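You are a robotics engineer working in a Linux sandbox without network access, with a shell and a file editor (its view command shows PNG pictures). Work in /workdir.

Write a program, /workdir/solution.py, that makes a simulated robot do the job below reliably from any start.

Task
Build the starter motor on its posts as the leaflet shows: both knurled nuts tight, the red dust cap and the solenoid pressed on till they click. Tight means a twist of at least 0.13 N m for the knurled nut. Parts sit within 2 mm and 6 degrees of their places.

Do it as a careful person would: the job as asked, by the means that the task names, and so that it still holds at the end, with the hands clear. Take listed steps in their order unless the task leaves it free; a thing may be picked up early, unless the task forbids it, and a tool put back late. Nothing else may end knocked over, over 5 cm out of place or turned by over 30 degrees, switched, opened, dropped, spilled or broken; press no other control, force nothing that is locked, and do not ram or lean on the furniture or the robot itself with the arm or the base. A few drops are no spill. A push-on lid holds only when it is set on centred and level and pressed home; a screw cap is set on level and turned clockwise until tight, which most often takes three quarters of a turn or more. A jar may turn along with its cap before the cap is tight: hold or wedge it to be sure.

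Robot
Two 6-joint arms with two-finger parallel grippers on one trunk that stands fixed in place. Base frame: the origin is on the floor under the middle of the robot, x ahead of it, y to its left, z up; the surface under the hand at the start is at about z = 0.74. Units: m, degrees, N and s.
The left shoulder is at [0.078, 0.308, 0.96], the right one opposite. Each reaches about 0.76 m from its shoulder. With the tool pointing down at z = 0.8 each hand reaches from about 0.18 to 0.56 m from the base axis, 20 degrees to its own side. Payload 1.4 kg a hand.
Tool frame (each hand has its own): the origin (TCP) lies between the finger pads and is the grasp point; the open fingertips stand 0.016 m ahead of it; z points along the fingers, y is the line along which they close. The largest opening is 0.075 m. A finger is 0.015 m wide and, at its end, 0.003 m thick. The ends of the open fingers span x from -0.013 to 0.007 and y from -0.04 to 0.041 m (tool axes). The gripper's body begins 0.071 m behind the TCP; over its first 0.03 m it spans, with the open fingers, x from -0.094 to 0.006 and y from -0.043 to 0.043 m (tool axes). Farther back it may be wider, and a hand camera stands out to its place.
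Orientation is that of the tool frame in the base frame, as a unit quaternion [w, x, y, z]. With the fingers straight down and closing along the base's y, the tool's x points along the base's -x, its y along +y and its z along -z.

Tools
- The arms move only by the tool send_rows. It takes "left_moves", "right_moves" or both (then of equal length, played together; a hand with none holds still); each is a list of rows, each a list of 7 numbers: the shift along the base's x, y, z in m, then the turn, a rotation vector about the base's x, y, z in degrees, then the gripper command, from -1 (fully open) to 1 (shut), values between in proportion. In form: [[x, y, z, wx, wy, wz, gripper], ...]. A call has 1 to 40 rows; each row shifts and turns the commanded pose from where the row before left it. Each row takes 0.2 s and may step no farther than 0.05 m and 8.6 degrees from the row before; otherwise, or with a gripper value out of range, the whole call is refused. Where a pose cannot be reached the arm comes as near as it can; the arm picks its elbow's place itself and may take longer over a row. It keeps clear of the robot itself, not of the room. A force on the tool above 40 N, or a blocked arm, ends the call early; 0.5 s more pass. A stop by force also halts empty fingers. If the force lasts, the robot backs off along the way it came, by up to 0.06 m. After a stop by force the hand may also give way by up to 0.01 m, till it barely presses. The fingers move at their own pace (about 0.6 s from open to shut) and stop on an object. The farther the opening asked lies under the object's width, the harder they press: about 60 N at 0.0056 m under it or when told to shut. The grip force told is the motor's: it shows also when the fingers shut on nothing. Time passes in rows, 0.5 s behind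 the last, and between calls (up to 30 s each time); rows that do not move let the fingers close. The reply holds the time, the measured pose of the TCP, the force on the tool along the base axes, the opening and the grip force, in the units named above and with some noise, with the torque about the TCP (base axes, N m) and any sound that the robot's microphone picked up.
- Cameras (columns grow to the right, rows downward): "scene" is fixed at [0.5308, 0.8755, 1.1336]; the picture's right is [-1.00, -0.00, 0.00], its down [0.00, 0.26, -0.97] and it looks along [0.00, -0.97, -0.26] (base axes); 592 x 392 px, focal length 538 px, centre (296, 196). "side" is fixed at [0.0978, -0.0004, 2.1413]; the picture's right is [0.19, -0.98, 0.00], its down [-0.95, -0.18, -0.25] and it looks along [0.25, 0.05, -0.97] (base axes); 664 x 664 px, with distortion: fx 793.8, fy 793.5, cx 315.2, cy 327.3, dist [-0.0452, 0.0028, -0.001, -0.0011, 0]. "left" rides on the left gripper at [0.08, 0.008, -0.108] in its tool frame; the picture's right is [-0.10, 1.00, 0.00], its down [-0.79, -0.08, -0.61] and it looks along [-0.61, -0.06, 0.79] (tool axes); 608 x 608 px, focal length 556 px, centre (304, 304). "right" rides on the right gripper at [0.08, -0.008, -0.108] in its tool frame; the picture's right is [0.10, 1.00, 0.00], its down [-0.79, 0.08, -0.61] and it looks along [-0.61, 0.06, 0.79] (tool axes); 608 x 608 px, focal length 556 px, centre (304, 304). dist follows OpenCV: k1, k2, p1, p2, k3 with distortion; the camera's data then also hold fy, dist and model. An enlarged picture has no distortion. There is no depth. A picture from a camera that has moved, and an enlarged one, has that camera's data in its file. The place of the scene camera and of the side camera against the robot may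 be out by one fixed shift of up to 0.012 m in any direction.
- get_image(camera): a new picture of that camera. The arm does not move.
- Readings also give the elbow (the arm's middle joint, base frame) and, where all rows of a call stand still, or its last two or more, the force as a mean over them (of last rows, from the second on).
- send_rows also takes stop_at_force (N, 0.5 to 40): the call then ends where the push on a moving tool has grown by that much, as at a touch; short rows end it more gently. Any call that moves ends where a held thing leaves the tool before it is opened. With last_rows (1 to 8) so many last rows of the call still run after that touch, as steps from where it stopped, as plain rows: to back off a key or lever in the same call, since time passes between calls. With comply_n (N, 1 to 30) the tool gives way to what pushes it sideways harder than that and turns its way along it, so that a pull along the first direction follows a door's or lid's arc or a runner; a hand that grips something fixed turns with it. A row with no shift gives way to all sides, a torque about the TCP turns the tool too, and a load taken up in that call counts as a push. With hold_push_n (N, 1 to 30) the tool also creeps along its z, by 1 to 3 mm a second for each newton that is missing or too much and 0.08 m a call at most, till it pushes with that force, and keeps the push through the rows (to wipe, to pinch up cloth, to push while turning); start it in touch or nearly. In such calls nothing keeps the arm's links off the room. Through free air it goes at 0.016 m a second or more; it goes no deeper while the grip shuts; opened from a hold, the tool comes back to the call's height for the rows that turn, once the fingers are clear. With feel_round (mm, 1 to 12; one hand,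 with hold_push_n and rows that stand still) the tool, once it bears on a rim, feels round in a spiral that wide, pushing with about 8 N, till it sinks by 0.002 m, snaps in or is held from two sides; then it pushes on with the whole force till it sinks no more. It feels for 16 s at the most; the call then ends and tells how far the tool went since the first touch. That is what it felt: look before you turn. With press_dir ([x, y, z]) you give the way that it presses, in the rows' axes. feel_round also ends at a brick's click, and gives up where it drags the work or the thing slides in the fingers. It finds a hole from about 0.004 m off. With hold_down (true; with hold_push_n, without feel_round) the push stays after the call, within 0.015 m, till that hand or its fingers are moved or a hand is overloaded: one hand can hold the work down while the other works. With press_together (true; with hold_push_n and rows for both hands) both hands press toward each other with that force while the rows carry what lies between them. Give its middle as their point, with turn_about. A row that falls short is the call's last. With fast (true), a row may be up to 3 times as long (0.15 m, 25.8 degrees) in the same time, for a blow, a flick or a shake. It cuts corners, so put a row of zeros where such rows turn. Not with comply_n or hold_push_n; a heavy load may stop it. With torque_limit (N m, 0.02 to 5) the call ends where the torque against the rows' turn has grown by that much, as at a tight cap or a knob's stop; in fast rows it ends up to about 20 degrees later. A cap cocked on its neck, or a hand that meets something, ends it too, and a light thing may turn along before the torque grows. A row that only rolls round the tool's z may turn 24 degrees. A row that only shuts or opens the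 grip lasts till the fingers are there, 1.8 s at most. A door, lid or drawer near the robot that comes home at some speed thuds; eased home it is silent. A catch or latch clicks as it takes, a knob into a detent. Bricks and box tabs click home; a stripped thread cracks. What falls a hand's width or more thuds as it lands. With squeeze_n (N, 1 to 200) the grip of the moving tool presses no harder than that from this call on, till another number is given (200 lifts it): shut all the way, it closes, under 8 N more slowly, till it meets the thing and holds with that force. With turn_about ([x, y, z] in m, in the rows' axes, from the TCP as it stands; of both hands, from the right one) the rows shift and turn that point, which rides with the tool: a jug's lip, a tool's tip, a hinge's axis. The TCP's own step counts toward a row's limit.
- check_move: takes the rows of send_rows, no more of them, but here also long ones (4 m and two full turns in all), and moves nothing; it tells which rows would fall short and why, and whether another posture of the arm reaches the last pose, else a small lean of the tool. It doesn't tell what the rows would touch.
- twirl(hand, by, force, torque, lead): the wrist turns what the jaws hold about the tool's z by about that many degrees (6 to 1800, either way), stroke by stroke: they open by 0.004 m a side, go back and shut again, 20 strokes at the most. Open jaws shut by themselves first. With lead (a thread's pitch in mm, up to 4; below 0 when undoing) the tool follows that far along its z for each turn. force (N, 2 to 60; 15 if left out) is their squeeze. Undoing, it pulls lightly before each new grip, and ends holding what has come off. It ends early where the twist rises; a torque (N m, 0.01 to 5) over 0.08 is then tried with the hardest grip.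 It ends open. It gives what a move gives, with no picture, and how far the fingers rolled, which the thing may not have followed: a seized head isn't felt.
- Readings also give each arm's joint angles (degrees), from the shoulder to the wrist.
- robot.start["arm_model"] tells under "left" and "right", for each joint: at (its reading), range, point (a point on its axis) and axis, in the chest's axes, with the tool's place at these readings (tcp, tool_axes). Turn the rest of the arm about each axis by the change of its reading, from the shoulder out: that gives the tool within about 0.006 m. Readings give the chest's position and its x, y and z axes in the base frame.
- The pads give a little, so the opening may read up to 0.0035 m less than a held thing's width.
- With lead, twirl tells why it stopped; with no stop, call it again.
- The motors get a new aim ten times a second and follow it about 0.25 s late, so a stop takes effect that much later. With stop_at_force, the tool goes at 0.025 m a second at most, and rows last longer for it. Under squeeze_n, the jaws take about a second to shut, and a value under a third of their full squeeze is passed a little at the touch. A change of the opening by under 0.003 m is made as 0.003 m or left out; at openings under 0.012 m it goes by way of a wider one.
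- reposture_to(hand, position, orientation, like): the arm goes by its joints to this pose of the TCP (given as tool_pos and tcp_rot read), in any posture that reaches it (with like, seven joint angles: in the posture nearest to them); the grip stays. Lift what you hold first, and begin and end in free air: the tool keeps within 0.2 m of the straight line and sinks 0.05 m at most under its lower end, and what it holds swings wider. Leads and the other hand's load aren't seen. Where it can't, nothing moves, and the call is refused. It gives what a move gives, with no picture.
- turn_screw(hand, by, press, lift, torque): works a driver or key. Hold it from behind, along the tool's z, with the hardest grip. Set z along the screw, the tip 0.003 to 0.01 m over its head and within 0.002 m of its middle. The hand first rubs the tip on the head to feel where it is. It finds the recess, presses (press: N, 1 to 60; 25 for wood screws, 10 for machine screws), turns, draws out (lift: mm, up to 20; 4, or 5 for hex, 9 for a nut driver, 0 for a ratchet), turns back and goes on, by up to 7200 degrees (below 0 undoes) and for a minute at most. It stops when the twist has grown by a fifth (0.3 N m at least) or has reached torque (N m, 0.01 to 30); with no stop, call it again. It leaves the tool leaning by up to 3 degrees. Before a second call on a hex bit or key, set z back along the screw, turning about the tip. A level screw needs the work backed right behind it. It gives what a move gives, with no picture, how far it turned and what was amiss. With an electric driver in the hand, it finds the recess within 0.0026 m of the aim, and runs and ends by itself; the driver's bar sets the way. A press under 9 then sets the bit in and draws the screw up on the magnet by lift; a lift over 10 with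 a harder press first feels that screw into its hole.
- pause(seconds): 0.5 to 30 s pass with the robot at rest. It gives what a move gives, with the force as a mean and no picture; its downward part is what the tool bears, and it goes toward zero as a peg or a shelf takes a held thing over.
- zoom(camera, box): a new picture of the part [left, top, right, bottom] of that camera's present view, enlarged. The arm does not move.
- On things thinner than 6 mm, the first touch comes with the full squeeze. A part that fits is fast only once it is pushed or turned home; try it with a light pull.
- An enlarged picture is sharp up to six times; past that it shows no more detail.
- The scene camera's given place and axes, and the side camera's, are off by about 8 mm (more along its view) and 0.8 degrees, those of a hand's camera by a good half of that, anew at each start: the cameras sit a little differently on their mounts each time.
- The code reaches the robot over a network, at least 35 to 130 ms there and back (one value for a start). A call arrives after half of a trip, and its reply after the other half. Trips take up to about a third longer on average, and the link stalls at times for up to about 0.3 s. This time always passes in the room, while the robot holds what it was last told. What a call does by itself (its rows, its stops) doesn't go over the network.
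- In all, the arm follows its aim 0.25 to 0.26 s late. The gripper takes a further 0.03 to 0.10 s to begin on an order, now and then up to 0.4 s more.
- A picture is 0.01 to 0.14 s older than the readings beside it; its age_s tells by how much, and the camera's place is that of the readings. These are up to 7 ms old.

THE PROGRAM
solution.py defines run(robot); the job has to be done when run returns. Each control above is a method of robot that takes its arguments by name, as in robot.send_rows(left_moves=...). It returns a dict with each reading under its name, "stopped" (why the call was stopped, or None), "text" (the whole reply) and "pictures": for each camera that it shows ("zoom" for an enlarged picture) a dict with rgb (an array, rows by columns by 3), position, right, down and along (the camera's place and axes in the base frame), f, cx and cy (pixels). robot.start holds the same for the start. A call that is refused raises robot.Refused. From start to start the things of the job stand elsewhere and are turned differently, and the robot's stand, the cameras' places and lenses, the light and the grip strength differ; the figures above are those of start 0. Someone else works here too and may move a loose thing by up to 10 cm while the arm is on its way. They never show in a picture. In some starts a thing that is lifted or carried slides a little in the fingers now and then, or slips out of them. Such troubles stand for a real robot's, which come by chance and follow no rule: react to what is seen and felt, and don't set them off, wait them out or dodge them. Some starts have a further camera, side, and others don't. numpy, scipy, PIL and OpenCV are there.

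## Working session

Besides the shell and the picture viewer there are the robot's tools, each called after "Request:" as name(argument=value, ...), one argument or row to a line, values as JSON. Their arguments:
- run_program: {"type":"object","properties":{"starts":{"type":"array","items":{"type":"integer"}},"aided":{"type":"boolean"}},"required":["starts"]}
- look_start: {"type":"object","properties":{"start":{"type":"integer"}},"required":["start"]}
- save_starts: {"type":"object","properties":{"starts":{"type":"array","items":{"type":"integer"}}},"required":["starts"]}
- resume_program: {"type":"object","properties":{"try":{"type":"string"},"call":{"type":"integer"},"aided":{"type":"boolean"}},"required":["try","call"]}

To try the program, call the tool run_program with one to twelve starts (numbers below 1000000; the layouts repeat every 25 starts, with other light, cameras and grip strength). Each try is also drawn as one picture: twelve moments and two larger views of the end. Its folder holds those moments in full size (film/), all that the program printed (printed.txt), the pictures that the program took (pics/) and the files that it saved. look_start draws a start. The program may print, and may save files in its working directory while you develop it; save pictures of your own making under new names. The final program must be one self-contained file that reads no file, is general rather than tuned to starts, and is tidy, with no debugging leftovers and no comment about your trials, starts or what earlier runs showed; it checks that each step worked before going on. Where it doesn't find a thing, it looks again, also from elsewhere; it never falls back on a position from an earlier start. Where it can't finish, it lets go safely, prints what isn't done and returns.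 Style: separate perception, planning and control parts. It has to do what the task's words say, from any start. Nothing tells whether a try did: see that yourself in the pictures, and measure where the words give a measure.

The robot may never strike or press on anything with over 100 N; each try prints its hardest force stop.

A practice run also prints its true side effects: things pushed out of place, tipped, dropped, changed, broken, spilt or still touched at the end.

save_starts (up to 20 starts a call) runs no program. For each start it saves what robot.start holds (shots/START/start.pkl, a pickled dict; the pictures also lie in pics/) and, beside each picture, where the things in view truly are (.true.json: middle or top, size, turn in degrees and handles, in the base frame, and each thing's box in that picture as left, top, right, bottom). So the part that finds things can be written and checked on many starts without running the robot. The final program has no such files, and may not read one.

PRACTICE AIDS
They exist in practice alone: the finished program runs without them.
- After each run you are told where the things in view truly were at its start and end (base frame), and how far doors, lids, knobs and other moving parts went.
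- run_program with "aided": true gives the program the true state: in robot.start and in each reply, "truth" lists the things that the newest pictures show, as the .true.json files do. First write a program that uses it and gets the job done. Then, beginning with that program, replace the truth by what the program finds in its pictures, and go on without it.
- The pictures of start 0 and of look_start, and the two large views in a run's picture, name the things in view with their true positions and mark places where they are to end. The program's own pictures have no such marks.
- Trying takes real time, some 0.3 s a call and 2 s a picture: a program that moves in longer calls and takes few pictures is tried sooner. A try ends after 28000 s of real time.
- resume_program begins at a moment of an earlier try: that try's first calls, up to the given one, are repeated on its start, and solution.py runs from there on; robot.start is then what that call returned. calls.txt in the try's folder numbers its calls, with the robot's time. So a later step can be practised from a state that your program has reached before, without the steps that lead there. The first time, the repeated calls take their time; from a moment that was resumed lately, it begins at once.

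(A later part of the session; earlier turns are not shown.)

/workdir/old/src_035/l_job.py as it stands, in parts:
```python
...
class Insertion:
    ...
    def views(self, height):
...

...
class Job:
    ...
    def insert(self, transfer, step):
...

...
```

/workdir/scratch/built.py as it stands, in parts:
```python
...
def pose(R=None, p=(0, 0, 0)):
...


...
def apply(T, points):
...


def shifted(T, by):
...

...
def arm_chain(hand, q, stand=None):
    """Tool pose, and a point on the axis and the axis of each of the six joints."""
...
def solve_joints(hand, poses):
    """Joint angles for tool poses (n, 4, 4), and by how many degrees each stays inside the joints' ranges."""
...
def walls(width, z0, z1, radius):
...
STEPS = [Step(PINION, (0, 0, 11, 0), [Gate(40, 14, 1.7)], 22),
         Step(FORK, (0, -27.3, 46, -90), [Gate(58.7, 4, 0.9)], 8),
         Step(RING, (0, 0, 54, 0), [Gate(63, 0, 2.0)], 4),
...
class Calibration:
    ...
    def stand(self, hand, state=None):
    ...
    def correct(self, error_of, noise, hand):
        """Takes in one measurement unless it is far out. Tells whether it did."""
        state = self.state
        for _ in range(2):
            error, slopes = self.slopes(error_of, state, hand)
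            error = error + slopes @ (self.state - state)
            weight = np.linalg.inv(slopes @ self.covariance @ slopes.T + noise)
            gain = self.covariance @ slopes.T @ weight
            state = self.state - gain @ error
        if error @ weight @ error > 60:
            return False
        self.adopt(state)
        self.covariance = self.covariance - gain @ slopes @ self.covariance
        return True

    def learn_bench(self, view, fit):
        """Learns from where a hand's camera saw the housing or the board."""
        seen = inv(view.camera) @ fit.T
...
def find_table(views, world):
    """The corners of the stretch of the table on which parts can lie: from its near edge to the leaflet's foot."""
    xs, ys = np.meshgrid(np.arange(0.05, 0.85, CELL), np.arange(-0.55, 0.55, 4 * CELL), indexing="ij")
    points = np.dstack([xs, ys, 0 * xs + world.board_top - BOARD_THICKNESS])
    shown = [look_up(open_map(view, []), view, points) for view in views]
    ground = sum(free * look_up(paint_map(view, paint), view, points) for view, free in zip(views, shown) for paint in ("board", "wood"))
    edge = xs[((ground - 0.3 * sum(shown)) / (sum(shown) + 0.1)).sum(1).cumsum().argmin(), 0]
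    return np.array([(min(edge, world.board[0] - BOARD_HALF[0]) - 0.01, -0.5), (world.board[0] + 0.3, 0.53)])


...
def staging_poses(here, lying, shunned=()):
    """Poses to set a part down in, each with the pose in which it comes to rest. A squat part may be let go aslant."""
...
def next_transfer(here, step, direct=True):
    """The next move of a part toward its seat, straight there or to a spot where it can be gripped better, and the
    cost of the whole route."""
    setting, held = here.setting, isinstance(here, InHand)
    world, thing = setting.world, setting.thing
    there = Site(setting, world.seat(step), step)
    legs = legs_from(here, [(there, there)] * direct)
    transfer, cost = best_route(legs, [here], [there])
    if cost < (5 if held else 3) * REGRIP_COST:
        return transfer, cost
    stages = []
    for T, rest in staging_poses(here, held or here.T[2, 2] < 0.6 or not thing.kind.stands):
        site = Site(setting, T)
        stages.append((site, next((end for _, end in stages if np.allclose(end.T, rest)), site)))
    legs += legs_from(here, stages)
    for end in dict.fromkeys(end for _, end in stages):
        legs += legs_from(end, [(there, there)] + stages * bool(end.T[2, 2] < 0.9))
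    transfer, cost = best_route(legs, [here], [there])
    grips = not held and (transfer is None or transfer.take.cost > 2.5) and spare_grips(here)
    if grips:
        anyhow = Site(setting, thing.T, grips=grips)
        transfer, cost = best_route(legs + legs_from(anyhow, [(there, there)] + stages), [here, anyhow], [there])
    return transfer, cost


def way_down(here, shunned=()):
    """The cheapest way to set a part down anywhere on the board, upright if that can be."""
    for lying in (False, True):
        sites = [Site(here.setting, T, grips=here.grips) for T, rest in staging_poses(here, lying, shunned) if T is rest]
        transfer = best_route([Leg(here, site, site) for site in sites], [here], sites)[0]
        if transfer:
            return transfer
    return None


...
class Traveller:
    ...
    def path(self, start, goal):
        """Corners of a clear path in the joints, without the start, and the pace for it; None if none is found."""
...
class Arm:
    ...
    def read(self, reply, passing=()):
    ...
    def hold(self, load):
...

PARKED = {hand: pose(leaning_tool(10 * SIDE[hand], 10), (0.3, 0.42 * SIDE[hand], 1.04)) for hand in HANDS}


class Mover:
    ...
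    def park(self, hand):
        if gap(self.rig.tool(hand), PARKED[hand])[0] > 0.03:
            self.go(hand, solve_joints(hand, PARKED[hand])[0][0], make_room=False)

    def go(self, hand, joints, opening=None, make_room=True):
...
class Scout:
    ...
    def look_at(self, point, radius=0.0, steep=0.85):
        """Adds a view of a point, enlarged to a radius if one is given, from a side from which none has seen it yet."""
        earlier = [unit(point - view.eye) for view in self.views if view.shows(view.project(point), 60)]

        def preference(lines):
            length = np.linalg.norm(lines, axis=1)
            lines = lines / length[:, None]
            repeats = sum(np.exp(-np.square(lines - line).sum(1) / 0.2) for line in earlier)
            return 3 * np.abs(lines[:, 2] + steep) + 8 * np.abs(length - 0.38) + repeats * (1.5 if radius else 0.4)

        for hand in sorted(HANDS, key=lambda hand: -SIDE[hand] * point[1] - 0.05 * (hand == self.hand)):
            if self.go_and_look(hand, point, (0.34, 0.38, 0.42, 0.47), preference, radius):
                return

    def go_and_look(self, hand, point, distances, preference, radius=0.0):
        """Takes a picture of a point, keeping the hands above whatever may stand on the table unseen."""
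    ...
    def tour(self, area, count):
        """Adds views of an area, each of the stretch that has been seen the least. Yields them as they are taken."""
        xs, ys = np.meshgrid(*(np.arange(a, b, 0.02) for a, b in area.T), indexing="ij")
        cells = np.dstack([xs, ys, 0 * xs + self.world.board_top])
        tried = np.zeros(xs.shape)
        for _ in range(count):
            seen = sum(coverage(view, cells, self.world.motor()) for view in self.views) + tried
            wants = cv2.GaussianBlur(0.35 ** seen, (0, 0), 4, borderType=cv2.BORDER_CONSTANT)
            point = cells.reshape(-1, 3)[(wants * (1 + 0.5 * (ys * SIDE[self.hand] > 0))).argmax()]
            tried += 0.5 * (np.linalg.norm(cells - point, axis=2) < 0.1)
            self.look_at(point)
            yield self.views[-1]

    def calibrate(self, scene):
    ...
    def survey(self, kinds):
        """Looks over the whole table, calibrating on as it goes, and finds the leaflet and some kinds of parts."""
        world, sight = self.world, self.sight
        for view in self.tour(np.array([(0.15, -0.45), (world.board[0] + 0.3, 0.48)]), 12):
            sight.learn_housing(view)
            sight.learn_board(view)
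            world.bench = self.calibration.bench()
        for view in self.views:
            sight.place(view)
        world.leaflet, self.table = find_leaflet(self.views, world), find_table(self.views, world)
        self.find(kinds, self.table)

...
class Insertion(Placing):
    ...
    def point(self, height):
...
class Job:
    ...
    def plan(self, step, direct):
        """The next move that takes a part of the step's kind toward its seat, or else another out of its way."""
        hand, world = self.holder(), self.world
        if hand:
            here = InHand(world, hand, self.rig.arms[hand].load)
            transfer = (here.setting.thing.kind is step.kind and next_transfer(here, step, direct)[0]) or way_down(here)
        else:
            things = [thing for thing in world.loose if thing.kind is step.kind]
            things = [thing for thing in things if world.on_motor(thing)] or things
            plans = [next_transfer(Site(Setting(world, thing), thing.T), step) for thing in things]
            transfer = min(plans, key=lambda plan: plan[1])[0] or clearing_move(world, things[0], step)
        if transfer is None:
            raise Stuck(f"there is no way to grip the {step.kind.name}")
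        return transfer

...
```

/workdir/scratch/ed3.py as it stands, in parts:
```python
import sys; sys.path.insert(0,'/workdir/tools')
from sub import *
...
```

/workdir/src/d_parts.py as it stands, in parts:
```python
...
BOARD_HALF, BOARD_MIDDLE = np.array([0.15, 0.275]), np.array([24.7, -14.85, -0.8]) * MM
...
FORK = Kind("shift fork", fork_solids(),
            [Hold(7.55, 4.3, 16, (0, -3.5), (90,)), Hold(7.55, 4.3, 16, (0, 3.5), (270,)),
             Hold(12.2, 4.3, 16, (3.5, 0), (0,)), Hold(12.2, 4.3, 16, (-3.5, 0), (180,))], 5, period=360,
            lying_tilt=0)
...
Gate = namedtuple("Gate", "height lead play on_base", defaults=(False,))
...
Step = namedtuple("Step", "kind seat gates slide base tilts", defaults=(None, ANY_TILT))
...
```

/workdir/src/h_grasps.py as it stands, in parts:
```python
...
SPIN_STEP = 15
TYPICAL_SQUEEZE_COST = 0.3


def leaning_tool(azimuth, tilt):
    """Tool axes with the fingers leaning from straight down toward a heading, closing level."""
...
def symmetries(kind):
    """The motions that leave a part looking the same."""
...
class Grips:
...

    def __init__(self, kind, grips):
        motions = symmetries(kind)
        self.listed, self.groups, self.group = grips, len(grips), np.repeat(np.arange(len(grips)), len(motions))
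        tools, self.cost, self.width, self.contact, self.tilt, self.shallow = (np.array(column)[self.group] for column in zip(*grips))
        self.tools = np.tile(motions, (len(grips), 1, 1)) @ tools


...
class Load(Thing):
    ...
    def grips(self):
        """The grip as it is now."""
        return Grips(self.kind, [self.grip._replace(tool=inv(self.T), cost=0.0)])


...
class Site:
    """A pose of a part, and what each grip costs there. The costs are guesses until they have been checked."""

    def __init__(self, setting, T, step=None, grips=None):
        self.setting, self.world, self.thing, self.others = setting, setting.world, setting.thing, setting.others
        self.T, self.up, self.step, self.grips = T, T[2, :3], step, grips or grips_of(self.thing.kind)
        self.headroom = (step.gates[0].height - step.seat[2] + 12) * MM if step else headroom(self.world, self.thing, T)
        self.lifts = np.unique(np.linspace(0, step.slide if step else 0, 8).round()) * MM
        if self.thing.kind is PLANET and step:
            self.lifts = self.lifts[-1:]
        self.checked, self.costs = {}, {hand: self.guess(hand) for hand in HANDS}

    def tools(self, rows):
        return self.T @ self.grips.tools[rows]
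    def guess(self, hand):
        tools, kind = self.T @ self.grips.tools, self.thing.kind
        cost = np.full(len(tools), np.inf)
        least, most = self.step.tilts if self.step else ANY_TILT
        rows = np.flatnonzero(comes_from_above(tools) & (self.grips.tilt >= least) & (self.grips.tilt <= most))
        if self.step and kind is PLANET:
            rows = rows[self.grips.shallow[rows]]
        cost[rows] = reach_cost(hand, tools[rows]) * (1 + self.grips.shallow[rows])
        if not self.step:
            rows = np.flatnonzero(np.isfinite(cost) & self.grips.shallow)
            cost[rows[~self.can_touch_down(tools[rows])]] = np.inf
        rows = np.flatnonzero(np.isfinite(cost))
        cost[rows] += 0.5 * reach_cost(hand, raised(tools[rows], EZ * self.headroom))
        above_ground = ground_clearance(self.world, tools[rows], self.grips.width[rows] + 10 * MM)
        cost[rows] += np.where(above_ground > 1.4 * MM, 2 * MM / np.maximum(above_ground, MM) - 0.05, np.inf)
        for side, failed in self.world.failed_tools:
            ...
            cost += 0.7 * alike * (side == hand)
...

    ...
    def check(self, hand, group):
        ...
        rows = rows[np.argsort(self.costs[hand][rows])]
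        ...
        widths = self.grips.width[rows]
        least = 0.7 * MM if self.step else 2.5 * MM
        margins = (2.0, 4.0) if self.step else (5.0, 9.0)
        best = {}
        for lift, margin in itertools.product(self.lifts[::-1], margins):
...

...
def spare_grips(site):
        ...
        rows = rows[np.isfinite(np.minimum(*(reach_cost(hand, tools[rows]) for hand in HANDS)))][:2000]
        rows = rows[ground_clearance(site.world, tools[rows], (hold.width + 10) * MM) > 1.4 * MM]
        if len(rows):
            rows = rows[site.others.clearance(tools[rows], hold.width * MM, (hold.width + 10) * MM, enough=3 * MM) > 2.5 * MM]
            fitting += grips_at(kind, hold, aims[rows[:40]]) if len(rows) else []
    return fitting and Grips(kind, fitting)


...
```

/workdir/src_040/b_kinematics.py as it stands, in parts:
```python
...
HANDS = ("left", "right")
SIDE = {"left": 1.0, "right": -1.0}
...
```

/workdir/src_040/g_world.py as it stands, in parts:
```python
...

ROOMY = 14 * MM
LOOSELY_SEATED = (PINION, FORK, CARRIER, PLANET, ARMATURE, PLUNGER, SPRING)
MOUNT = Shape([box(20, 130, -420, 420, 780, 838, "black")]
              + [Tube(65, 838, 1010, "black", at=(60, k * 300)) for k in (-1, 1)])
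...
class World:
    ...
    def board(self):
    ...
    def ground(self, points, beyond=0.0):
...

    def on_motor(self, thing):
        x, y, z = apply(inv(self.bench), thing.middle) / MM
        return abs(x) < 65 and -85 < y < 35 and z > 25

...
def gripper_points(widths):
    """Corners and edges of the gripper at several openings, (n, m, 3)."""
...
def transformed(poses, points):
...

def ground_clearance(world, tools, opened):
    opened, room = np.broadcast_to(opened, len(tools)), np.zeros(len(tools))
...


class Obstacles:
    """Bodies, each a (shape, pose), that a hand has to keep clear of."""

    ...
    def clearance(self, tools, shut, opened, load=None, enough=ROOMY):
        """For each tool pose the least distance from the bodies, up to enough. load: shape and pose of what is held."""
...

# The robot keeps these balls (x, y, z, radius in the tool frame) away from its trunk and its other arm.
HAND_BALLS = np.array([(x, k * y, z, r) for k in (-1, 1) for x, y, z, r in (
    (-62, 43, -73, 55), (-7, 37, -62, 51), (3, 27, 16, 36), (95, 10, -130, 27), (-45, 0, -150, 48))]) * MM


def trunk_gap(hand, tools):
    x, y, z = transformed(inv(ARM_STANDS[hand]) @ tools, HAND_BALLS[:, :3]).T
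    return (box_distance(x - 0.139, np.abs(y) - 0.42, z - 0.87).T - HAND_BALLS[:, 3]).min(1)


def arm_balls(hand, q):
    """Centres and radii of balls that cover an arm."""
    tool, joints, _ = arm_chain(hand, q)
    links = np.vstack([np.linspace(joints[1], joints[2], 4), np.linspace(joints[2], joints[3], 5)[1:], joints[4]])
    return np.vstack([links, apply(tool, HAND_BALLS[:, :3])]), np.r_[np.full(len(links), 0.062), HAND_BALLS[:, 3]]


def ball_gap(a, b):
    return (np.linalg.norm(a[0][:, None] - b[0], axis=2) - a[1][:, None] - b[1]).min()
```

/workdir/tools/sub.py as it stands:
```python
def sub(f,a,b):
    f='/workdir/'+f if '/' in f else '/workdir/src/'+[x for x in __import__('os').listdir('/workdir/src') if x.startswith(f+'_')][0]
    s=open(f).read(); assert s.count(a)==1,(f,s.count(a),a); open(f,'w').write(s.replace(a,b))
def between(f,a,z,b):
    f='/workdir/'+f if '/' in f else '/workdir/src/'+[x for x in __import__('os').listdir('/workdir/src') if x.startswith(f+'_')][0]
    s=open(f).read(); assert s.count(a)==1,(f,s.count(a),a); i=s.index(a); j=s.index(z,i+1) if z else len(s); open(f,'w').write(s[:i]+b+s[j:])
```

View /workdir/scratch/v1.png

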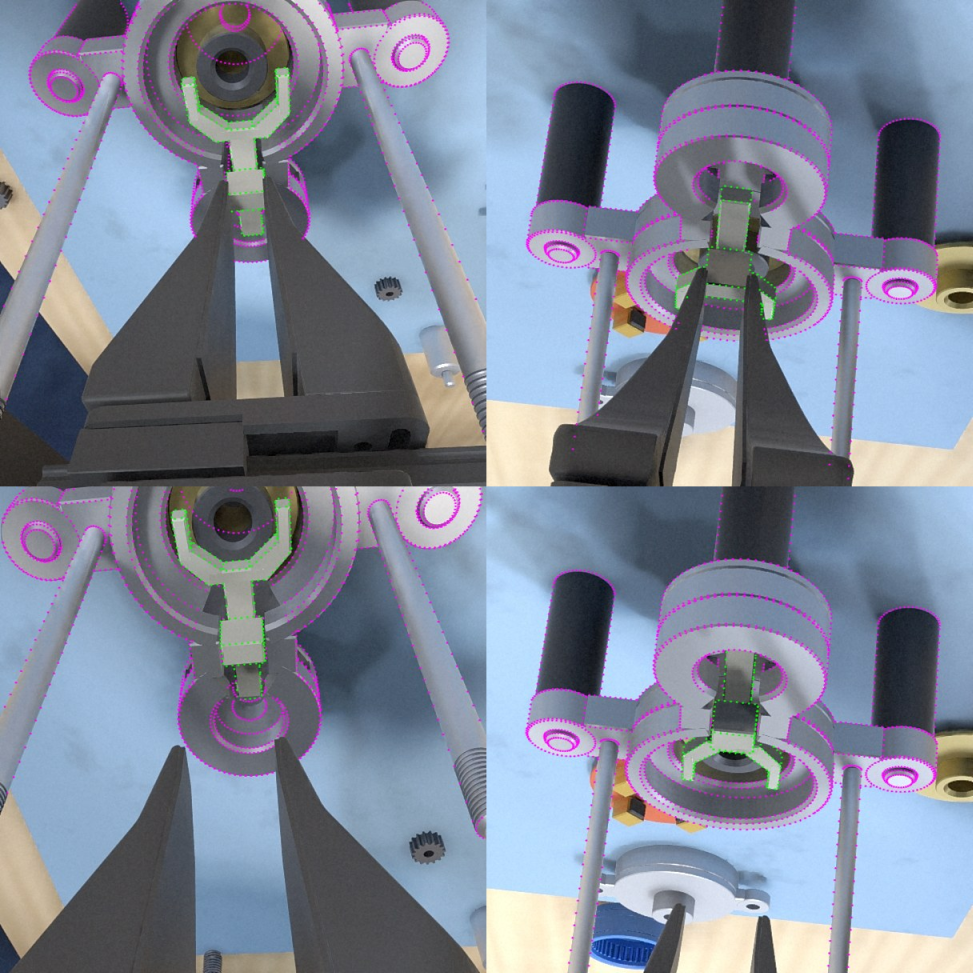

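```bash
cd /workdir && cat > scratch/e1.py <<'EOF'
import sys; sys.path.insert(0,'/workdir/tools')
from sub import *
# ---- wall
sub('g','''ROOMY = 14 * MM
''','''ROOMY = 14 * MM
TABLE_ENDS = -0.635, 0.65
''')
between('g','def ground_clearance(','class Obstacles','''# The robot keeps these balls (x, y, z, radius in the tool frame) away from its trunk and its other arm.
HAND_BALLS = np.array([(x, k * y, z, r) for k in (-1, 1) for x, y, z, r in (
    (-62, 43, -73, 55), (-7, 37, -62, 51), (3, 27, 16, 36), (95, 10, -130, 27), (-45, 0, -150, 48))]) * MM
WRIST_BALL = np.array([-44, 0, -235, 62]) * MM


def wall_gap(world, tools):
    """How far a hand and its wrist stay within the ends of the table, where a wall or shelves may stand."""
    balls = np.vstack([HAND_BALLS, WRIST_BALL])
    along = transformed(inv(world.bench) @ tools, balls[:, :3])[..., 1]
    return (np.minimum(along - TABLE_ENDS[0], TABLE_ENDS[1] - along) - balls[:, 3]).min(1)


def ground_clearance(world, tools, opened):
    """How far a hand stays from the table, the board and the walls."""
    opened, room = np.broadcast_to(opened, len(tools)), np.zeros(len(tools))
    for rows in np.array_split(np.arange(len(tools)), len(tools) // 500 + 1):
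        points = transformed(tools[rows], gripper_points(opened[rows]))
        room[rows] = np.minimum((points[..., 2] - world.ground(points, 4 * MM)).min(1), wall_gap(world, tools[rows]))
    return room


''')
s=open('/workdir/src/g_world.py').read(); i=s.rindex('# The robot keeps these balls'); j=s.index('def trunk_gap')
open('/workdir/src/g_world.py','w').write(s[:i]+s[j:])
sub('g','''    def on_motor(self, thing):
        x, y, z = apply(inv(self.bench), thing.middle) / MM
''','''    def on_motor(self, point):
        x, y, z = apply(inv(self.bench), point) / MM
''')
sub('p','world.on_motor(thing)]','world.on_motor(thing.middle)]')
sub('m','''PARKED = {hand: pose(leaning_tool(10 * SIDE[hand], 10), (0.3, 0.42 * SIDE[hand], 1.04)) for hand in HANDS}

''','')
sub('m','''        if gap(self.rig.tool(hand), PARKED[hand])[0] > 0.03:
            self.go(hand, solve_joints(hand, PARKED[hand])[0][0], make_room=False)
''','''        """Takes a hand out to its side, as far as the table reaches."""
        tool = pose(leaning_tool(10 * SIDE[hand], 10), (0.3, 0.42 * SIDE[hand], 1.04))
        tool = shifted(tool, EY * SIDE[hand] * min(wall_gap(self.world, tool[None])[0] - 0.035, 0))
        if gap(self.rig.tool(hand), tool)[0] > 0.03:
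            self.go(hand, solve_joints(hand, tool)[0][0], make_room=False)
''')
sub('mm','''        for hand in sorted(HANDS, key=lambda hand: -SIDE[hand] * point[1] - 0.05 * (hand == self.hand)):
            if self.go_and_look(hand, point, (0.34, 0.38, 0.42, 0.47), preference, radius):
                return
''','''        hands = sorted(HANDS, key=lambda hand: -SIDE[hand] * point[1] - 0.05 * (hand == self.hand))
        return any(self.go_and_look(hand, point, (0.34, 0.38, 0.42, 0.47), preference, radius) for hand in hands)
''')
sub('mm','''                return False
        finally:
''','''                return False
        except Lost:
            raise
        except Stuck:
            return False
        finally:
''')
sub('mm','''            self.look_at(point)
            yield self.views[-1]
''','''            if self.look_at(point):
                yield self.views[-1]
''')
sub('mm','''self.tour(np.array([(0.15, -0.45), (world.board[0] + 0.3, 0.48)]), 12)''','''self.tour(np.array([(0.15, world.board[1] - 0.44), world.board + (0.3, 0.44)]), 12)''')
sub('l','''    return np.array([(min(edge, world.board[0] - BOARD_HALF[0]) - 0.01, -0.5), (world.board[0] + 0.3, 0.53)])''',
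'''    return np.array([(min(edge, world.board[0] - BOARD_HALF[0]) - 0.01, world.board[1] - 0.49), world.board + (0.3, 0.49)])''')
# ---- fork
sub('d','Step(FORK, (0, -27.3, 46, -90), [Gate(58.7, 4, 0.9)], 8)','Step(FORK, (0, -27.8, 46, -90), [Gate(58.7, 4, 0.9), Gate(52.5, 0, 1.3)], 8)')
# ---- grips
sub('h','''    def __init__(self, kind, grips):
        motions = symmetries(kind)
        self.listed, self.groups, self.group = grips, len(grips), np.repeat(np.arange(len(grips)), len(motions))
''','''    def __init__(self, kind, grips, taken=False):
        motions, self.taken = symmetries(kind), taken
        self.listed, self.groups, self.group = grips, len(grips), np.repeat(np.arange(len(grips)), len(motions))
''')
sub('h','''cost=0.0)])''','''cost=0.0)], taken=True)''')
sub('h','''            rows = rows[self.grips.shallow[rows]]
''','''            rows = rows[self.grips.shallow[rows]]
            rows = rows[transformed(tools[rows], gripper_points(self.grips.width[rows]))[..., 2].min(1) > self.T[2, 3] + PLANET_LEAD]
''')
sub('h','''        if not self.step:
            rows = np.flatnonzero(np.isfinite(cost) & self.grips.shallow)''','''        if not self.step and not self.grips.taken:
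            rows = np.flatnonzero(np.isfinite(cost) & self.grips.shallow)''')
sub('h','''TYPICAL_SQUEEZE_COST = 0.3
''','''TYPICAL_SQUEEZE_COST = 0.3
# A planet has to stand out so far under the fingertips to catch its pin before they meet the ring's rim.
PLANET_LEAD = 4.8 * MM
''')
sub('h','''        least = 0.7 * MM if self.step else 2.5 * MM
        margins = (2.0, 4.0) if self.step else (5.0, 9.0)
''','''        least, margins = (0.7 * MM, (2.0, 4.0)) if self.tight else (2.5 * MM, (5.0, 9.0))
''')
sub('h','''        self.checked, self.costs = {}, {hand''','''        self.tight = tight or self.world.on_motor(apply(T, self.thing.kind.shape.middle))
        self.checked, self.costs = {}, {hand''')
sub('h','''    """A pose of a part, and what each grip costs there. The costs are guesses until they have been checked."""

    def __init__(self, setting, T, step=None, grips=None):''','''    """A pose of a part, and what each grip costs there. The costs are guesses until they have been checked.

    At a tight site, as on the motor, the hand keeps only a little distance from other things."""

    def __init__(self, setting, T, step=None, grips=None, tight=False):''')
sub('h','''        rows = rows[ground_clearance(site.world, tools[rows], (hold.width + 10) * MM) > 1.4 * MM]
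        if len(rows):
            rows = rows[site.others.clearance(tools[rows], hold.width * MM, (hold.width + 10) * MM, enough=3 * MM) > 2.5 * MM]
''','''        rows = rows[ground_clearance(site.world, tools[rows], (hold.width + 10) * MM) > 1.4 * MM]
        if len(rows):
            room = site.others.clearance(tools[rows], hold.width * MM, (hold.width + 2 * site.margins[0]) * MM, enough=3 * MM)
            rows = rows[room > site.least]
''')
sub('h','''        least, margins = (0.7 * MM, (2.0, 4.0)) if self.tight else (2.5 * MM, (5.0, 9.0))
''','''        least, margins = self.least, self.margins
''')
sub('h','''        self.tight = tight or self.world.on_motor(apply(T, self.thing.kind.shape.middle))
''','''        self.tight = tight or self.world.on_motor(apply(T, self.thing.kind.shape.middle))
        self.least, self.margins = (0.7 * MM, (2.0, 4.0)) if self.tight else (2.5 * MM, (5.0, 9.0))
''')
sub('i','''    for lying in (False, True):
        sites = [Site(here.setting, T, grips=here.grips) for T, rest in staging_poses(here, lying, shunned) if T is rest]
''','''    for lying, drop in ((False, 0), (True, 0), *[(True, drop) for drop in (7, 15) if isinstance(here, InHand)]):
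        poses = [T for T, rest in staging_poses(here, lying, shunned) if T is rest]
        sites = [Site(here.setting, shifted(T, EZ * drop * MM), grips=here.grips) for T in poses]
''')
sub('i','''anyhow = Site(setting, thing.T, grips=grips)''','''anyhow = Site(setting, thing.T, grips=grips, tight=here.tight)''')
EOF
python3 scratch/e1.py && grep -n "on_motor" src/*.py; python3 - <<'EOF'
import sys; sys.path.insert(0,'/workdir/src')
from h_grasps import *
q=solve_joints('right',pose(leaning_tool(0,10),(0.3,-0.4,1.0))[None])[0][0]
T,J,_=arm_chain('right',q); print((apply(inv(T),np.array(J))/MM).round())
EOF
awk '/STEP s9/,/STEP s10/' runs/040_start8/notes.txt | cut -c1-190
```

```text
src/g_world.py:52:    def on_motor(self, point):
src/h_grasps.py:173:        self.tight = tight or self.world.on_motor(apply(T, self.thing.kind.shape.middle))
src/p_job.py:31:            things = [thing for thing in things if world.on_motor(thing.middle)] or things
[[ 243.  100.   -2.]
 [ 225.   93.    1.]
 [ 188.   96. -260.]
 [ -46.    4. -240.]
 [ -44.    0. -166.]
 [ -44.    0. -166.]]
STEP s9 call 517 t 766 real 1586 in calls 1132 cpu 164 MB 375
284 766.4 == kind field frame hand left cost 1.5 tilt -20.0 lift 0.0 direct False
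285 784.3 locate score [0.76] n [689] moved [-1.42 -1.25 -0.39 -0.11 13.64 56.98] paint 0.56
286 784.3 TROUBLE trouble the field frame lies otherwise than was planned for
287 787.1 == kind field frame hand left cost 1.6 tilt -20.0 lift 0.0 direct True
288 792.9 locate score [0.81] n [656] moved [ -0.81  -0.63   0.21  -0.23  -8.22 -35.31] paint 0.53
289 792.9 TROUBLE trouble the field frame lies otherwise than was planned for
290 795.2 == kind field frame hand left cost 1.5 tilt 10.0 lift 0.0 direct False
291 804.2 locate score [0.8] n [536] moved [ 1.24  1.99  0.06  0.12 -0.82 -1.93] paint 0.78
292 808.4 at grip miss [ 0.92 -0.05 -0.68 -0.34 -0.64  0.23]
293 810.0 shut width 0.0596 miss [ 0.63 -0.11 -0.53 -0.31 -0.61  0.12]
294 823.5 set over 0.4284970975816371 strain [-0.13  0.75 -0.3   0.56 -0.27 -0.25]
295 826.4 == kind field frame hand left cost 0.7 tilt 20.0 lift 0.0 direct True
296 830.9 locate score [0.83] n [482] moved [ -0.28   0.85  -0.69   0.44   0.01 143.33] paint 0.84
297 830.9 TROUBLE trouble the field frame lies otherwise than was planned for
298 833.3 == kind field frame hand left cost 2.2 tilt -20.0 lift 0.0 direct True
299 836.1 locate score [0.82] n [649] moved [ -1.74  -0.95  -0.12  -0.4    0.19 -48.82] paint 0.73
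300 836.1 TROUBLE trouble the field frame lies otherwise than was planned for
301 838.5 == kind field frame hand left cost 4.3 tilt 30.0 lift 0.0 direct True
302 844.0 locate score [0.81] n [493] moved [ 0.19  2.67  0.17  0.14 -0.14 -1.29] paint 0.82
303 848.8 at grip miss [-1.15  0.21 -1.02  0.21 -0.04 -0.16]
304 850.0 shut width 0.0037 miss [-0.94 -0.9  -0.07 -0.07  0.06 -0.1 ]
305 863.6 load score [0.77 0.81] n [428 325] anchors [0.21 0.81] moved [ 3.94  6.4  -1.15  4.54 -2.5  -1.56]
306 863.6 miss miss [-4.69 -5.78 -5.69 -4.55  3.03  1.88] foot [  4.93   5.63 178.69]
307 868.8 load score [0.74 0.81] n [419 369] anchors [0.52 0.82] moved [-0.3   3.   -0.55  1.94  0.05 -0.11]
308 868.8 miss miss [ 0.48 -2.3  -0.25 -3.26 -0.01 -0.05] foot [ -0.23   2.15 173.25]
309 872.9 load score [0.75 0.83] n [408 373] anchors [0.44 0.8 ] moved [-1.37  2.2  -0.11  1.33  0.75  0.12]
310 872.9 miss miss [ 1.22 -2.33  0.08 -2.84 -1.08 -0.14] foot [ -0.97   2.18 172.92]
311 874.4 swing foot [ -1.73   2.82 172.04] strain [ 0.12  0.74 -0.13  0.15  0.11 -0.22]
312 879.2 wiggle foot [ -2.81   2.28 168.44] strain [-0.13 -0.34 -0.13 -0.51 -0.4   0.31]
313 880.4 load score [0.72 0.82] n [385 347] anchors [0.24 0.79] moved [-2.95  3.21  0.42  1.89  2.13  0.35]
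314 880.4 miss miss [ 3.06 -2.62 -1.91 -1.82 -1.81 -0.15] foot [ -2.8    2.48 174.91]
315 882.3 load score [0.74 0.81] n [387 370] anchors [0.1  0.78] moved [-0.14 -0.04  0.   -0.13  0.1   0.1 ]
316 882.3 miss miss [-0.48 -1.28 -0.22 -1.38 -1.    0.11] foot [  0.73   1.13 173.22]
317 883.9 swing foot [ -0.82   0.78 169.71] strain [-0.12  0.45 -0.43  0.19 -0.01  0.1 ]
318 884.8 swing foot [ -1.22   1.34 166.36] strain [-0.05  0.29 -0.48  0.16  0.07  0.18]
319 887.0 load score [0.71 0.78] n [382 492] anchors [0.67 0.76] moved [ 0.22 -0.22 -0.54  0.26  0.16  0.34]
320 887.0 miss miss [-0.55 -1.51 -6.33 -0.46 -0.34 -0.52] foot [  1.1    1.24 121.33]
321 892.7 load score [0.72 0.8 ] n [384 530] anchors [0.71 0.78] moved [ 0.23 -0.02  0.12  0.03 -0.02 -0.  ]
322 892.7 miss miss [-1.81 -0.26  0.91 -0.1   0.07 -0.24] foot [  2.36  -0.01 114.09]
323 894.2 load score [0.73 0.79] n [380 531] anchors [0.69 0.78] moved [ 0.09  0.2  -0.17  0.03 -0.03 -0.21]
324 894.2 miss miss [-0.42  0.16  0.71  0.06 -0.11 -0.12] foot [  0.97  -0.43 114.29]
325 895.8 swing foot [ -1.16  -0.07 109.26] strain [ 0.06  0.25 -0.15  0.34  0.07 -0.21]
326 897.5 load score [0.75 0.81] n [366 522] anchors [0.84 0.81] moved [-0.08 -0.94  0.4  -0.09 -0.02 -0.01]
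327 897.5 miss miss [-0.14 -1.2  -3.75 -0.02 -0.12 -0.05] foot [ 1.01  0.77 82.75]
328 901.3 load score [0.7 0.8] n [324 513] anchors [0.78 0.81] moved [-0.02 -0.07  0.02  0.03 -0.05 -0.43]
329 901.3 miss miss [ 0.44  0.34  2.16  0.15 -0.38  0.69] foot [ 0.44 -0.76 76.84]
330 902.8 swing foot [-0.86 -0.72 74.19] strain [-0.02  0.28 -0.1   0.07  0.16  0.05]
331 903.8 swing foot [-0.72 -0.59 74.09] strain [-0.07  0.4  -0.09  0.08  0.15  0.04]
332 904.9 swing foot [-1.26 -0.5  72.45] strain [-0.08  0.36 -0.19  0.18  0.18  0.08]
333 906.1 down foot [-0.18  0.6  63.04] strain [-0.04 -0.09  0.22 -0.33  0.02  0.15]
334 908.4 after score [0.72 0.78] n [335 463] moved [-0.31 -0.53  0.49 -0.08  0.11  2.4 ] anchors [0.55 0.54] paint 0.84
STEP s10 call 610 t 908 real 1902 in calls 1361 cpu 198 MB 375
```

```bash
cd /workdir && sed -n 62,296p src/l_survey.py; grep -n "class Label" -A32 src/c_solids.py
```

```text
class Evidence:
    """How far some views agree that each cell of a space above the table holds the key paint of a kind."""

    def __init__(self, kind, views, masks, area, table):
        self.corner = np.r_[area[0], table - 3 * CELL]
        self.size = np.r_[(area[1] - area[0]) / CELL, (2 * kind.shape.radius + BOARD_THICKNESS) / CELL + 6].astype(int)
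        sums = np.zeros((*self.size[::-1], 2), np.float32)
        for view, mask in zip(views, masks):
            image = np.max([paint_map(view, paint) for paint in KEY_PAINTS[kind]], 0)
            image = cv2.blur(np.dstack([np.minimum(image, mask), mask]), (2, 2), anchor=(0, 0))
            lens = np.array([[view.f, 0, view.centre[0] - SHRINK], [0, view.f, view.centre[1] - SHRINK], [0, 0, SHRINK]])
            projection = lens @ inv(view.camera)[:3] @ pose(np.eye(3) * CELL, self.corner)
            for k, layer in enumerate(sums):
                layer += cv2.warpPerspective(image, np.c_[projection[:, :2], projection[:, 2:] @ [k, 1]], tuple(self.size[:2].tolist()),
                                             flags=cv2.WARP_INVERSE_MAP | cv2.INTER_NEAREST)
        self.cells = np.ascontiguousarray((sums[..., 0] / (sums[..., 1] + 100)).T)

    def at(self, middles, offsets):
        """For each of some middles the mean evidence at some offsets from it."""
        cells = ((middles[:, None] - self.corner + offsets) / CELL + 0.5).astype(np.int32)
        return self.cells.take(np.ravel_multi_index(cells.T, self.size, mode="clip")).mean(0)

    def spots(self, world, reach):
        """Places on the table within some reach of which there is something, but for those behind the leaflet's foot."""
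        found = cv2.dilate((self.cells[:, :, 3:].max(2) > 0.45).astype(np.uint8), np.ones((2 * int(reach / CELL) + 1,) * 2, np.uint8))
        spots = np.argwhere(found) * CELL + self.corner[:2]
        x, y, _ = apply(inv(world.leaflet), np.c_[spots, spots[:, 0]]).T
        return spots[(x < 0) | (np.abs(y) > 0.215)]


def attitudes(kind):
    """The ways in which a part can rest on level ground, but for turns that hardly show."""
    turns = range(0, kind.period, 15) if kind in (FORK, BRACKET, BRUSH_PLATE) else [0]
    ways = [turn(EZ, a) @ turn(EY, tilt) for tilt in ([0] if kind.flips else [0, 180]) for a in turns]
    if kind.lying_tilt:
        ways += [turn(EZ, a) @ turn(EY, kind.lying_tilt) for a in range(0, 180 if kind.flips else 360, 10 if kind.height > 50 * MM else 20)]
    return ways


def rest_heights(world, shape, R, spots):
    """The height of a shape's middle when it is let down, turned by R, on the table, and on the board at some spots."""
    axes = world.bench[:3, :3]
    points = (shape.skin - shape.middle) @ R.T @ axes
    points = points[np.argsort(points[:, 2])]
    points = points[points[:, 2] < points[0, 2] + BOARD_THICKNESS + 3 * MM]
    points = points[np.sort(np.unique(np.floor(points[:, :2] / (4 * MM)) @ [1, 999], return_index=True)[1])]
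    local = (spots - world.board) @ axes[:2, :2]
    over = np.ones((len(spots), len(points)), bool)
    for k in (0, 1):
        places, rows = np.unique(np.round(local[:, k] / MM), return_inverse=True)
        over &= (np.abs(places[:, None] * MM + points[:, k]) < BOARD_HALF[k] - MM)[rows]
    return world.board_top - BOARD_THICKNESS - points[0, 2], over.any(1) * (world.board_top - points[over.argmax(1), 2])


def resting_places(world, kind, spots):
    """Attitudes of a part, each with the places of its middle at which it could rest so: level, or off the board's edge."""
    local = (spots - world.board) @ world.bench[:2, :2]
    for R in attitudes(kind):
        table, board = rest_heights(world, kind.shape, R, spots)
        yield R, np.c_[spots, np.maximum(table, board)][world.on_board(spots, 5 * MM) | (board < table + 4 * MM)]
        for axis, side in itertools.product((0, 1), (-1, 1)):
            outward, beyond = world.bench[:3, axis] * side, local[:, axis] * side - BOARD_HALF[axis]
            near = spots[(beyond > -4 * MM) & (beyond < kind.shape.radius) & (np.abs(local[:, 1 - axis]) < BOARD_HALF[1 - axis] + 10 * MM)]
            if len(near) and (R[2, 2] > 0.9 and kind.stands or R[2, 2] < -0.9 and not kind.period or abs(R[:, 2] @ outward) > 0.3):
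                for leaning in (turn(cross(EZ, outward), tilt) @ R for tilt in (13, 20, 28, 38)):
                    table, board = rest_heights(world, kind.shape, leaning, near)
                    yield leaning, np.c_[near, np.maximum(table, board)][np.abs(board - table + MM) < 3 * MM]


@functools.lru_cache(256)
def telling_points(kind, up):
    """Points, from its middle, at which a part shows its key paint when a direction of it is up, and points round those."""
    shape = Shape([solid for solid in kind.shape.solids if getattr(solid, "paint", None) in KEY_PAINTS[kind]])
    inside, outside = shape.bulk(), shape.bulk(3.0, 6.0)
    if KEY_PAINTS[kind][0] in ("steel", "copper", "brown"):
        inside = shape.bulk(-2.0, 0.0, 600)
        inside = inside[np.isinf(kind.shape.cast(shape.middle + up, inside + np.array(up) * 3 * MM)[0])]
        outside = outside[np.argsort(np.linalg.norm(outside[:, None] - inside, axis=2).min(1))[:100]]
    return [np.random.default_rng(0).permutation(points)[:40] - kind.shape.middle for points in (inside, outside)]


def likely_places(world, kind, evidence, count):
    """Yields the places where a part would fill the evidence best, each with the ways in which it could lie there.

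    A way is an attitude, places for the part's middle, and how well it would fill the evidence at each."""
    shape, ways = kind.shape, []
    for R, middles in resting_places(world, kind, evidence.spots(world, shape.radius / 3)):
        inside, outside = (points @ R.T for points in telling_points(kind, tuple(R[2].round())))
        for some, least in ((3, 0.12), (9, 0.25)):
            middles = middles[evidence.at(middles, inside[:some]) > least]
        if len(middles):
            ways.append((R, middles, evidence.at(middles, inside) - 0.85 * evidence.at(middles, outside)))
    for _ in range(count if ways else 0):
        _, middles, merits = max(ways, key=lambda way: way[2].max())
        middle, best, here = middles[merits.argmax()], merits.max(), []
        if best < 0.06:
            return
        for R, middles, merits in ways:
            distances = np.linalg.norm(middles - middle, axis=1)
            near = (distances < 0.4 * shape.radius + 4 * MM) & (merits > 0.4 * best - 0.05)
            if near.any():
                here.append((R, middles[near], merits[near]))
            merits[distances < 0.8 * shape.radius] = -1
        yield sorted(here, key=lambda way: -way[2].max() - 0.1 * (way[0][2, 2] > 0.999))[:30]


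def way_poses(shape, R, middles):
    poses = np.tile(pose(R), (len(middles), 1, 1))
    poses[:, :3, 3] = middles - R @ shape.middle
    return poses


def likeliest_ways(shape, ways, views, occluders, count=5):
    """Those poses among some ways of lying whose edges some views bear out best, and how well they do."""
    starts = []
    for R, middles, merits in ways:
        poses = way_poses(shape, R, middles)
        edges = [seen_edges(shape, poses[merits.argmax()], view, occluders, 80) for view in views]
        borne = sum(pose_merits(shape, poses, view, some, 1.6) for view, some in zip(views, edges))
        merits = borne / (sum(len(some[0]) for some in edges) + 20) + 0.25 * merits
        starts.append((merits.max(), poses[merits.argmax()]))
    starts.sort(key=lambda start: -start[0])
    return starts[0][0], [T for _, T in starts[:count] + [start for start in starts[count:] if start[1][2, 2] > 0.999][:2]]


def best_views(shape, T, views, masks, count=3):
    """Those views that show the most of a shape, from different sides."""
    points, middle = apply(T, shape.bulk(count=50)), apply(T, shape.middle)
    shares = np.array([look_up(mask, view, points).mean() for view, mask in zip(views, masks)])
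    merits = shares ** 2 / np.sqrt([view.pixel_size(middle) for view in views])
    lines = np.array([unit(view.eye - middle) for view in views])
    chosen = []
    while len(chosen) < count and shares[merits.argmax()] > 0.3 and merits.max() > 0:
        chosen.append(merits.argmax())
        merits *= np.clip(0.5 + np.linalg.norm(lines - lines[chosen[-1]], axis=1), 0, 1)
        merits[chosen[-1]] = 0
    return [views[k] for k in chosen]


def other_ways(kind, T):
    """Poses that differ from one only in ways that hardly show: turned about the axis, or end for end."""
    turns = spins(np.arange(0, kind.period, 12)) if kind.period and kind is not FORK else np.eye(4)[None]
    return T @ (np.concatenate([turns, end_for_end(kind) @ turns]) if kind in (FRAME, NUT, CAP, RING) else turns)


def refined(kind, T, views, occluders, prior):
    """The best fit of a part among the ways in which it may lie where it was found. The way given wins a close call."""
    given, *others = other_ways(kind, T)
    if len(others) > 3:
        others.sort(key=lambda T: -support(kind, fit_pose(kind.shape, T, views, prior, occluders, 0.3, most=250), views, occluders))
    fits = [fit_pose(kind.shape, T, views, prior, occluders, 1.5) for T in [given, *others[:3]]]
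    return max(fits, key=lambda fit: support(kind, fit, views, occluders) * (1.03 if fit is fits[0] else 1))


def painted(kind, fit, views, occluders):
    shares = [paint_share(kind, T, [view], occluders) for view, T in zip(views, fit.seen_at)]
    return np.average(shares, weights=fit.counts + 1e-6)


def support(kind, fit, views, occluders):
    """How much speaks for one fit of a part against others. Parts seldom lie upside down."""
    return (fit.score - 0.25) * math.sqrt(fit.count) * painted(kind, fit, views, occluders) * (1 - 0.06 * (fit.T[2, 2] < -0.7))


def credit_for(kind, fit, views, occluders):
    """How well both the edges and the colours of some views bear out a part at a fitted pose."""
    return fit.score * min(painted(kind, fit, views, occluders) / 0.7, 1) * min(fit.count / 60, 1)


def grounded(world, kind, T):
    """A fitted pose made level and set on the ground, where it is nearly so."""
    middle, axis = apply(T, kind.shape.middle), T[:3, 2]
    tilt = min((0, kind.lying_tilt, 180), key=lambda tilt: abs(tilt - angle_between(axis, EZ)))
    if abs(tilt - angle_between(axis, EZ)) < 3 + 0.04 / kind.shape.radius:
        T = turned_about(T, aligning(axis, turn(EZ, yaw_of(axis)) @ turn(EY, tilt)[:, 2]), middle)
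    drop = middle[2] - np.maximum(*rest_heights(world, kind.shape, T[:3, :3], middle[None, :2]))[0]
    return shifted(T, -EZ * drop * (abs(drop) < 4 * MM))


def candidates(world, kind, count, views, masks, area, breadth):
    """The likeliest things of a kind that some views show in an area, each with its credit as its score."""
    evidence = Evidence(kind, views, masks, area, world.board_top - BOARD_THICKNESS)
    shape, occluders, prior, places, things = kind.shape, world.bodies(), stiffness((4, 4, 1), (6, 6, 15)), [], []
    for ways in likely_places(world, kind, evidence, 4 * (count + breadth)):
        poses = [way_poses(shape, R, middles)[merits.argmax()] for R, middles, merits in ways[:4]]
        near = best_views(shape, poses[0], views, masks)
        if near and any(least_paint_share(kind, T, near, occluders) > 0.15 for T in poses):
            places.append((*likeliest_ways(shape, ways, near, occluders), near))
        if len(places) == count + breadth:
            break
    for merit, starts, near in sorted(places, key=lambda place: -place[0])[:count + breadth // 2]:
        if sum(thing.score > 0.62 for thing in things) < count + (kind in TIERS[-1]):
            fit = max((fit_pose(shape, T, near, prior, occluders, 2.5, most=200) for T in starts),
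                      key=lambda fit: support(kind, fit, near, occluders))
            if credit_for(kind, fit, near, occluders) > 0.7 * LEAST_CREDIT:
                fit = refined(kind, fit.T, near, occluders, prior)
                things.append(Thing(kind, grounded(world, kind, fit.T), credit_for(kind, fit, near, occluders)))
            note("candidate", kind=kind.name, merit=round(merit, 2), credit=round(credit_for(kind, fit, near, occluders), 2), at=apply(fit.T, kind.shape.middle) / MM, fit=fit)
    return things


def label_shows(T, views, occluders):
    """Whether any of some views would show the label of a field frame at a pose."""
    points, _, normals, *_ = next(LABEL.edges())
    points, normals = apply(T, points + EZ * 10 * MM), normals @ T[:3, :3].T
    return any((view.shows(view.project(points)) & ~hidden(view.eye, points, [*occluders, *view.hands])
                & (((view.eye - points) * normals).sum(1) > 0.3 * np.linalg.norm(view.eye - points, axis=1))).mean() > 0.3 for view in views)


def is_certain(thing, sure, views, world):
    """Whether a part that has been found needs no closer look."""
    if thing.kind is FRAME and not label_shows(thing.T, views, world.bodies(without=thing)):
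        return False
    return thing.score > sure + 0.15 * (thing.T[2, 2] < -0.5 and not thing.kind.flips)


def overlap(a, b):
    """The larger share of either of two bodies that lies within the other's hull."""
    return max((p[0].hull_distance(apply(inv(p[1]) @ q[1], q[0].bulk(count=50))) < 0).mean() for p, q in ((a, b), (b, a)))


def find_things(world, wanted, views, area, breadth=5):
    """Adds to the world those of some kinds of things that the views show in an area. Returns the kinds not found."""
    wanted = list(wanted)
    for tier in TIERS:
        known = [body for body in world.bodies() if body[0] is not LEAFLET]
        masks = [open_map(view, known) for view in views] if set(tier) & set(wanted) else None
        found = [thing for kind in tier if kind in wanted
                 for thing in candidates(world, kind, wanted.count(kind), views, masks, area, breadth)]
        for thing in sorted(found, key=lambda thing: -thing.score):
            if thing.kind in wanted and thing.score > LEAST_CREDIT and all(overlap(thing.body, rival.body) < 0.25 for rival in world.loose):
                wanted.remove(thing.kind)
                world.loose.append(thing)
    return wanted
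113:class Label:
114-    """A sticker round the side of a tube, in mm and degrees. It has edges but no bulk."""
115-
116-    outline = True
117-
118-    def __init__(self, r, z0, z1, middle, half):
119-        self.r, self.z0, self.z1, self.middle, self.half = r * MM, z0 * MM, z1 * MM, middle, half
120-
121-    def placed(self, T):
122-        return Label(self.r / MM, (self.z0 + T[2, 3]) / MM, (self.z1 + T[2, 3]) / MM, self.middle + yaw_of(T[:3, 0]), self.half)
123-
124-    def edges(self):
125-        out = np.array([heading(self.middle + a) for a in np.linspace(-self.half, self.half, 40)])
126-        for z in (self.z0, self.z1):
127-            yield out * self.r + EZ * z, np.cross(EZ, out), out, out, 0.0
128-        for end in (out[0], out[-1]):
129-            faces = np.tile(end, (16, 1))
130-            yield faces * self.r + np.outer(np.linspace(self.z0, self.z1, 16), EZ), 0 * faces + EZ, faces, faces, 0.0
131-
132-    def surface(self):
133-        return ()
134-
135-    def covers(self, points):
136-        x, y, z = points.T
137-        return ((np.hypot(x, y) > self.r - MM) & (z > self.z0) & (z < self.z1)
138-                & (np.abs(wrap(np.degrees(np.arctan2(y, x)) - self.middle)) < self.half))
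139-
140-
141-def prism(outline, z0, z1, paint, **options):
142-    return Block([(x, y, z0) for x, y in outline], [(x, y, z1) for x, y in outline], paint, **options)
143-
144-
145-def box(x0, x1, y0, y1, z0, z1, paint, yaw=0.0, **options):
```

```bash
cd /workdir && python3 - <<'EOF'
import cv2,numpy as np
d='/workdir/runs/040_start8/n/'
A=[cv2.imread(d+n) for n in ('285_locate.jpg','288_locate.jpg','291_locate.jpg','296_locate.jpg','299_locate.jpg','302_locate.jpg')]
B=cv2.imread(d+'334_after.jpg'); A+= [B[:,:608],B[:,608:]]
A=[cv2.resize(a,(330,330),interpolation=cv2.INTER_AREA) for a in A]
cv2.imwrite('/workdir/scratch/v1.png',np.vstack([np.hstack(A[:4]),np.hstack(A[4:])]))
EOF
```

```text
(no output)
```

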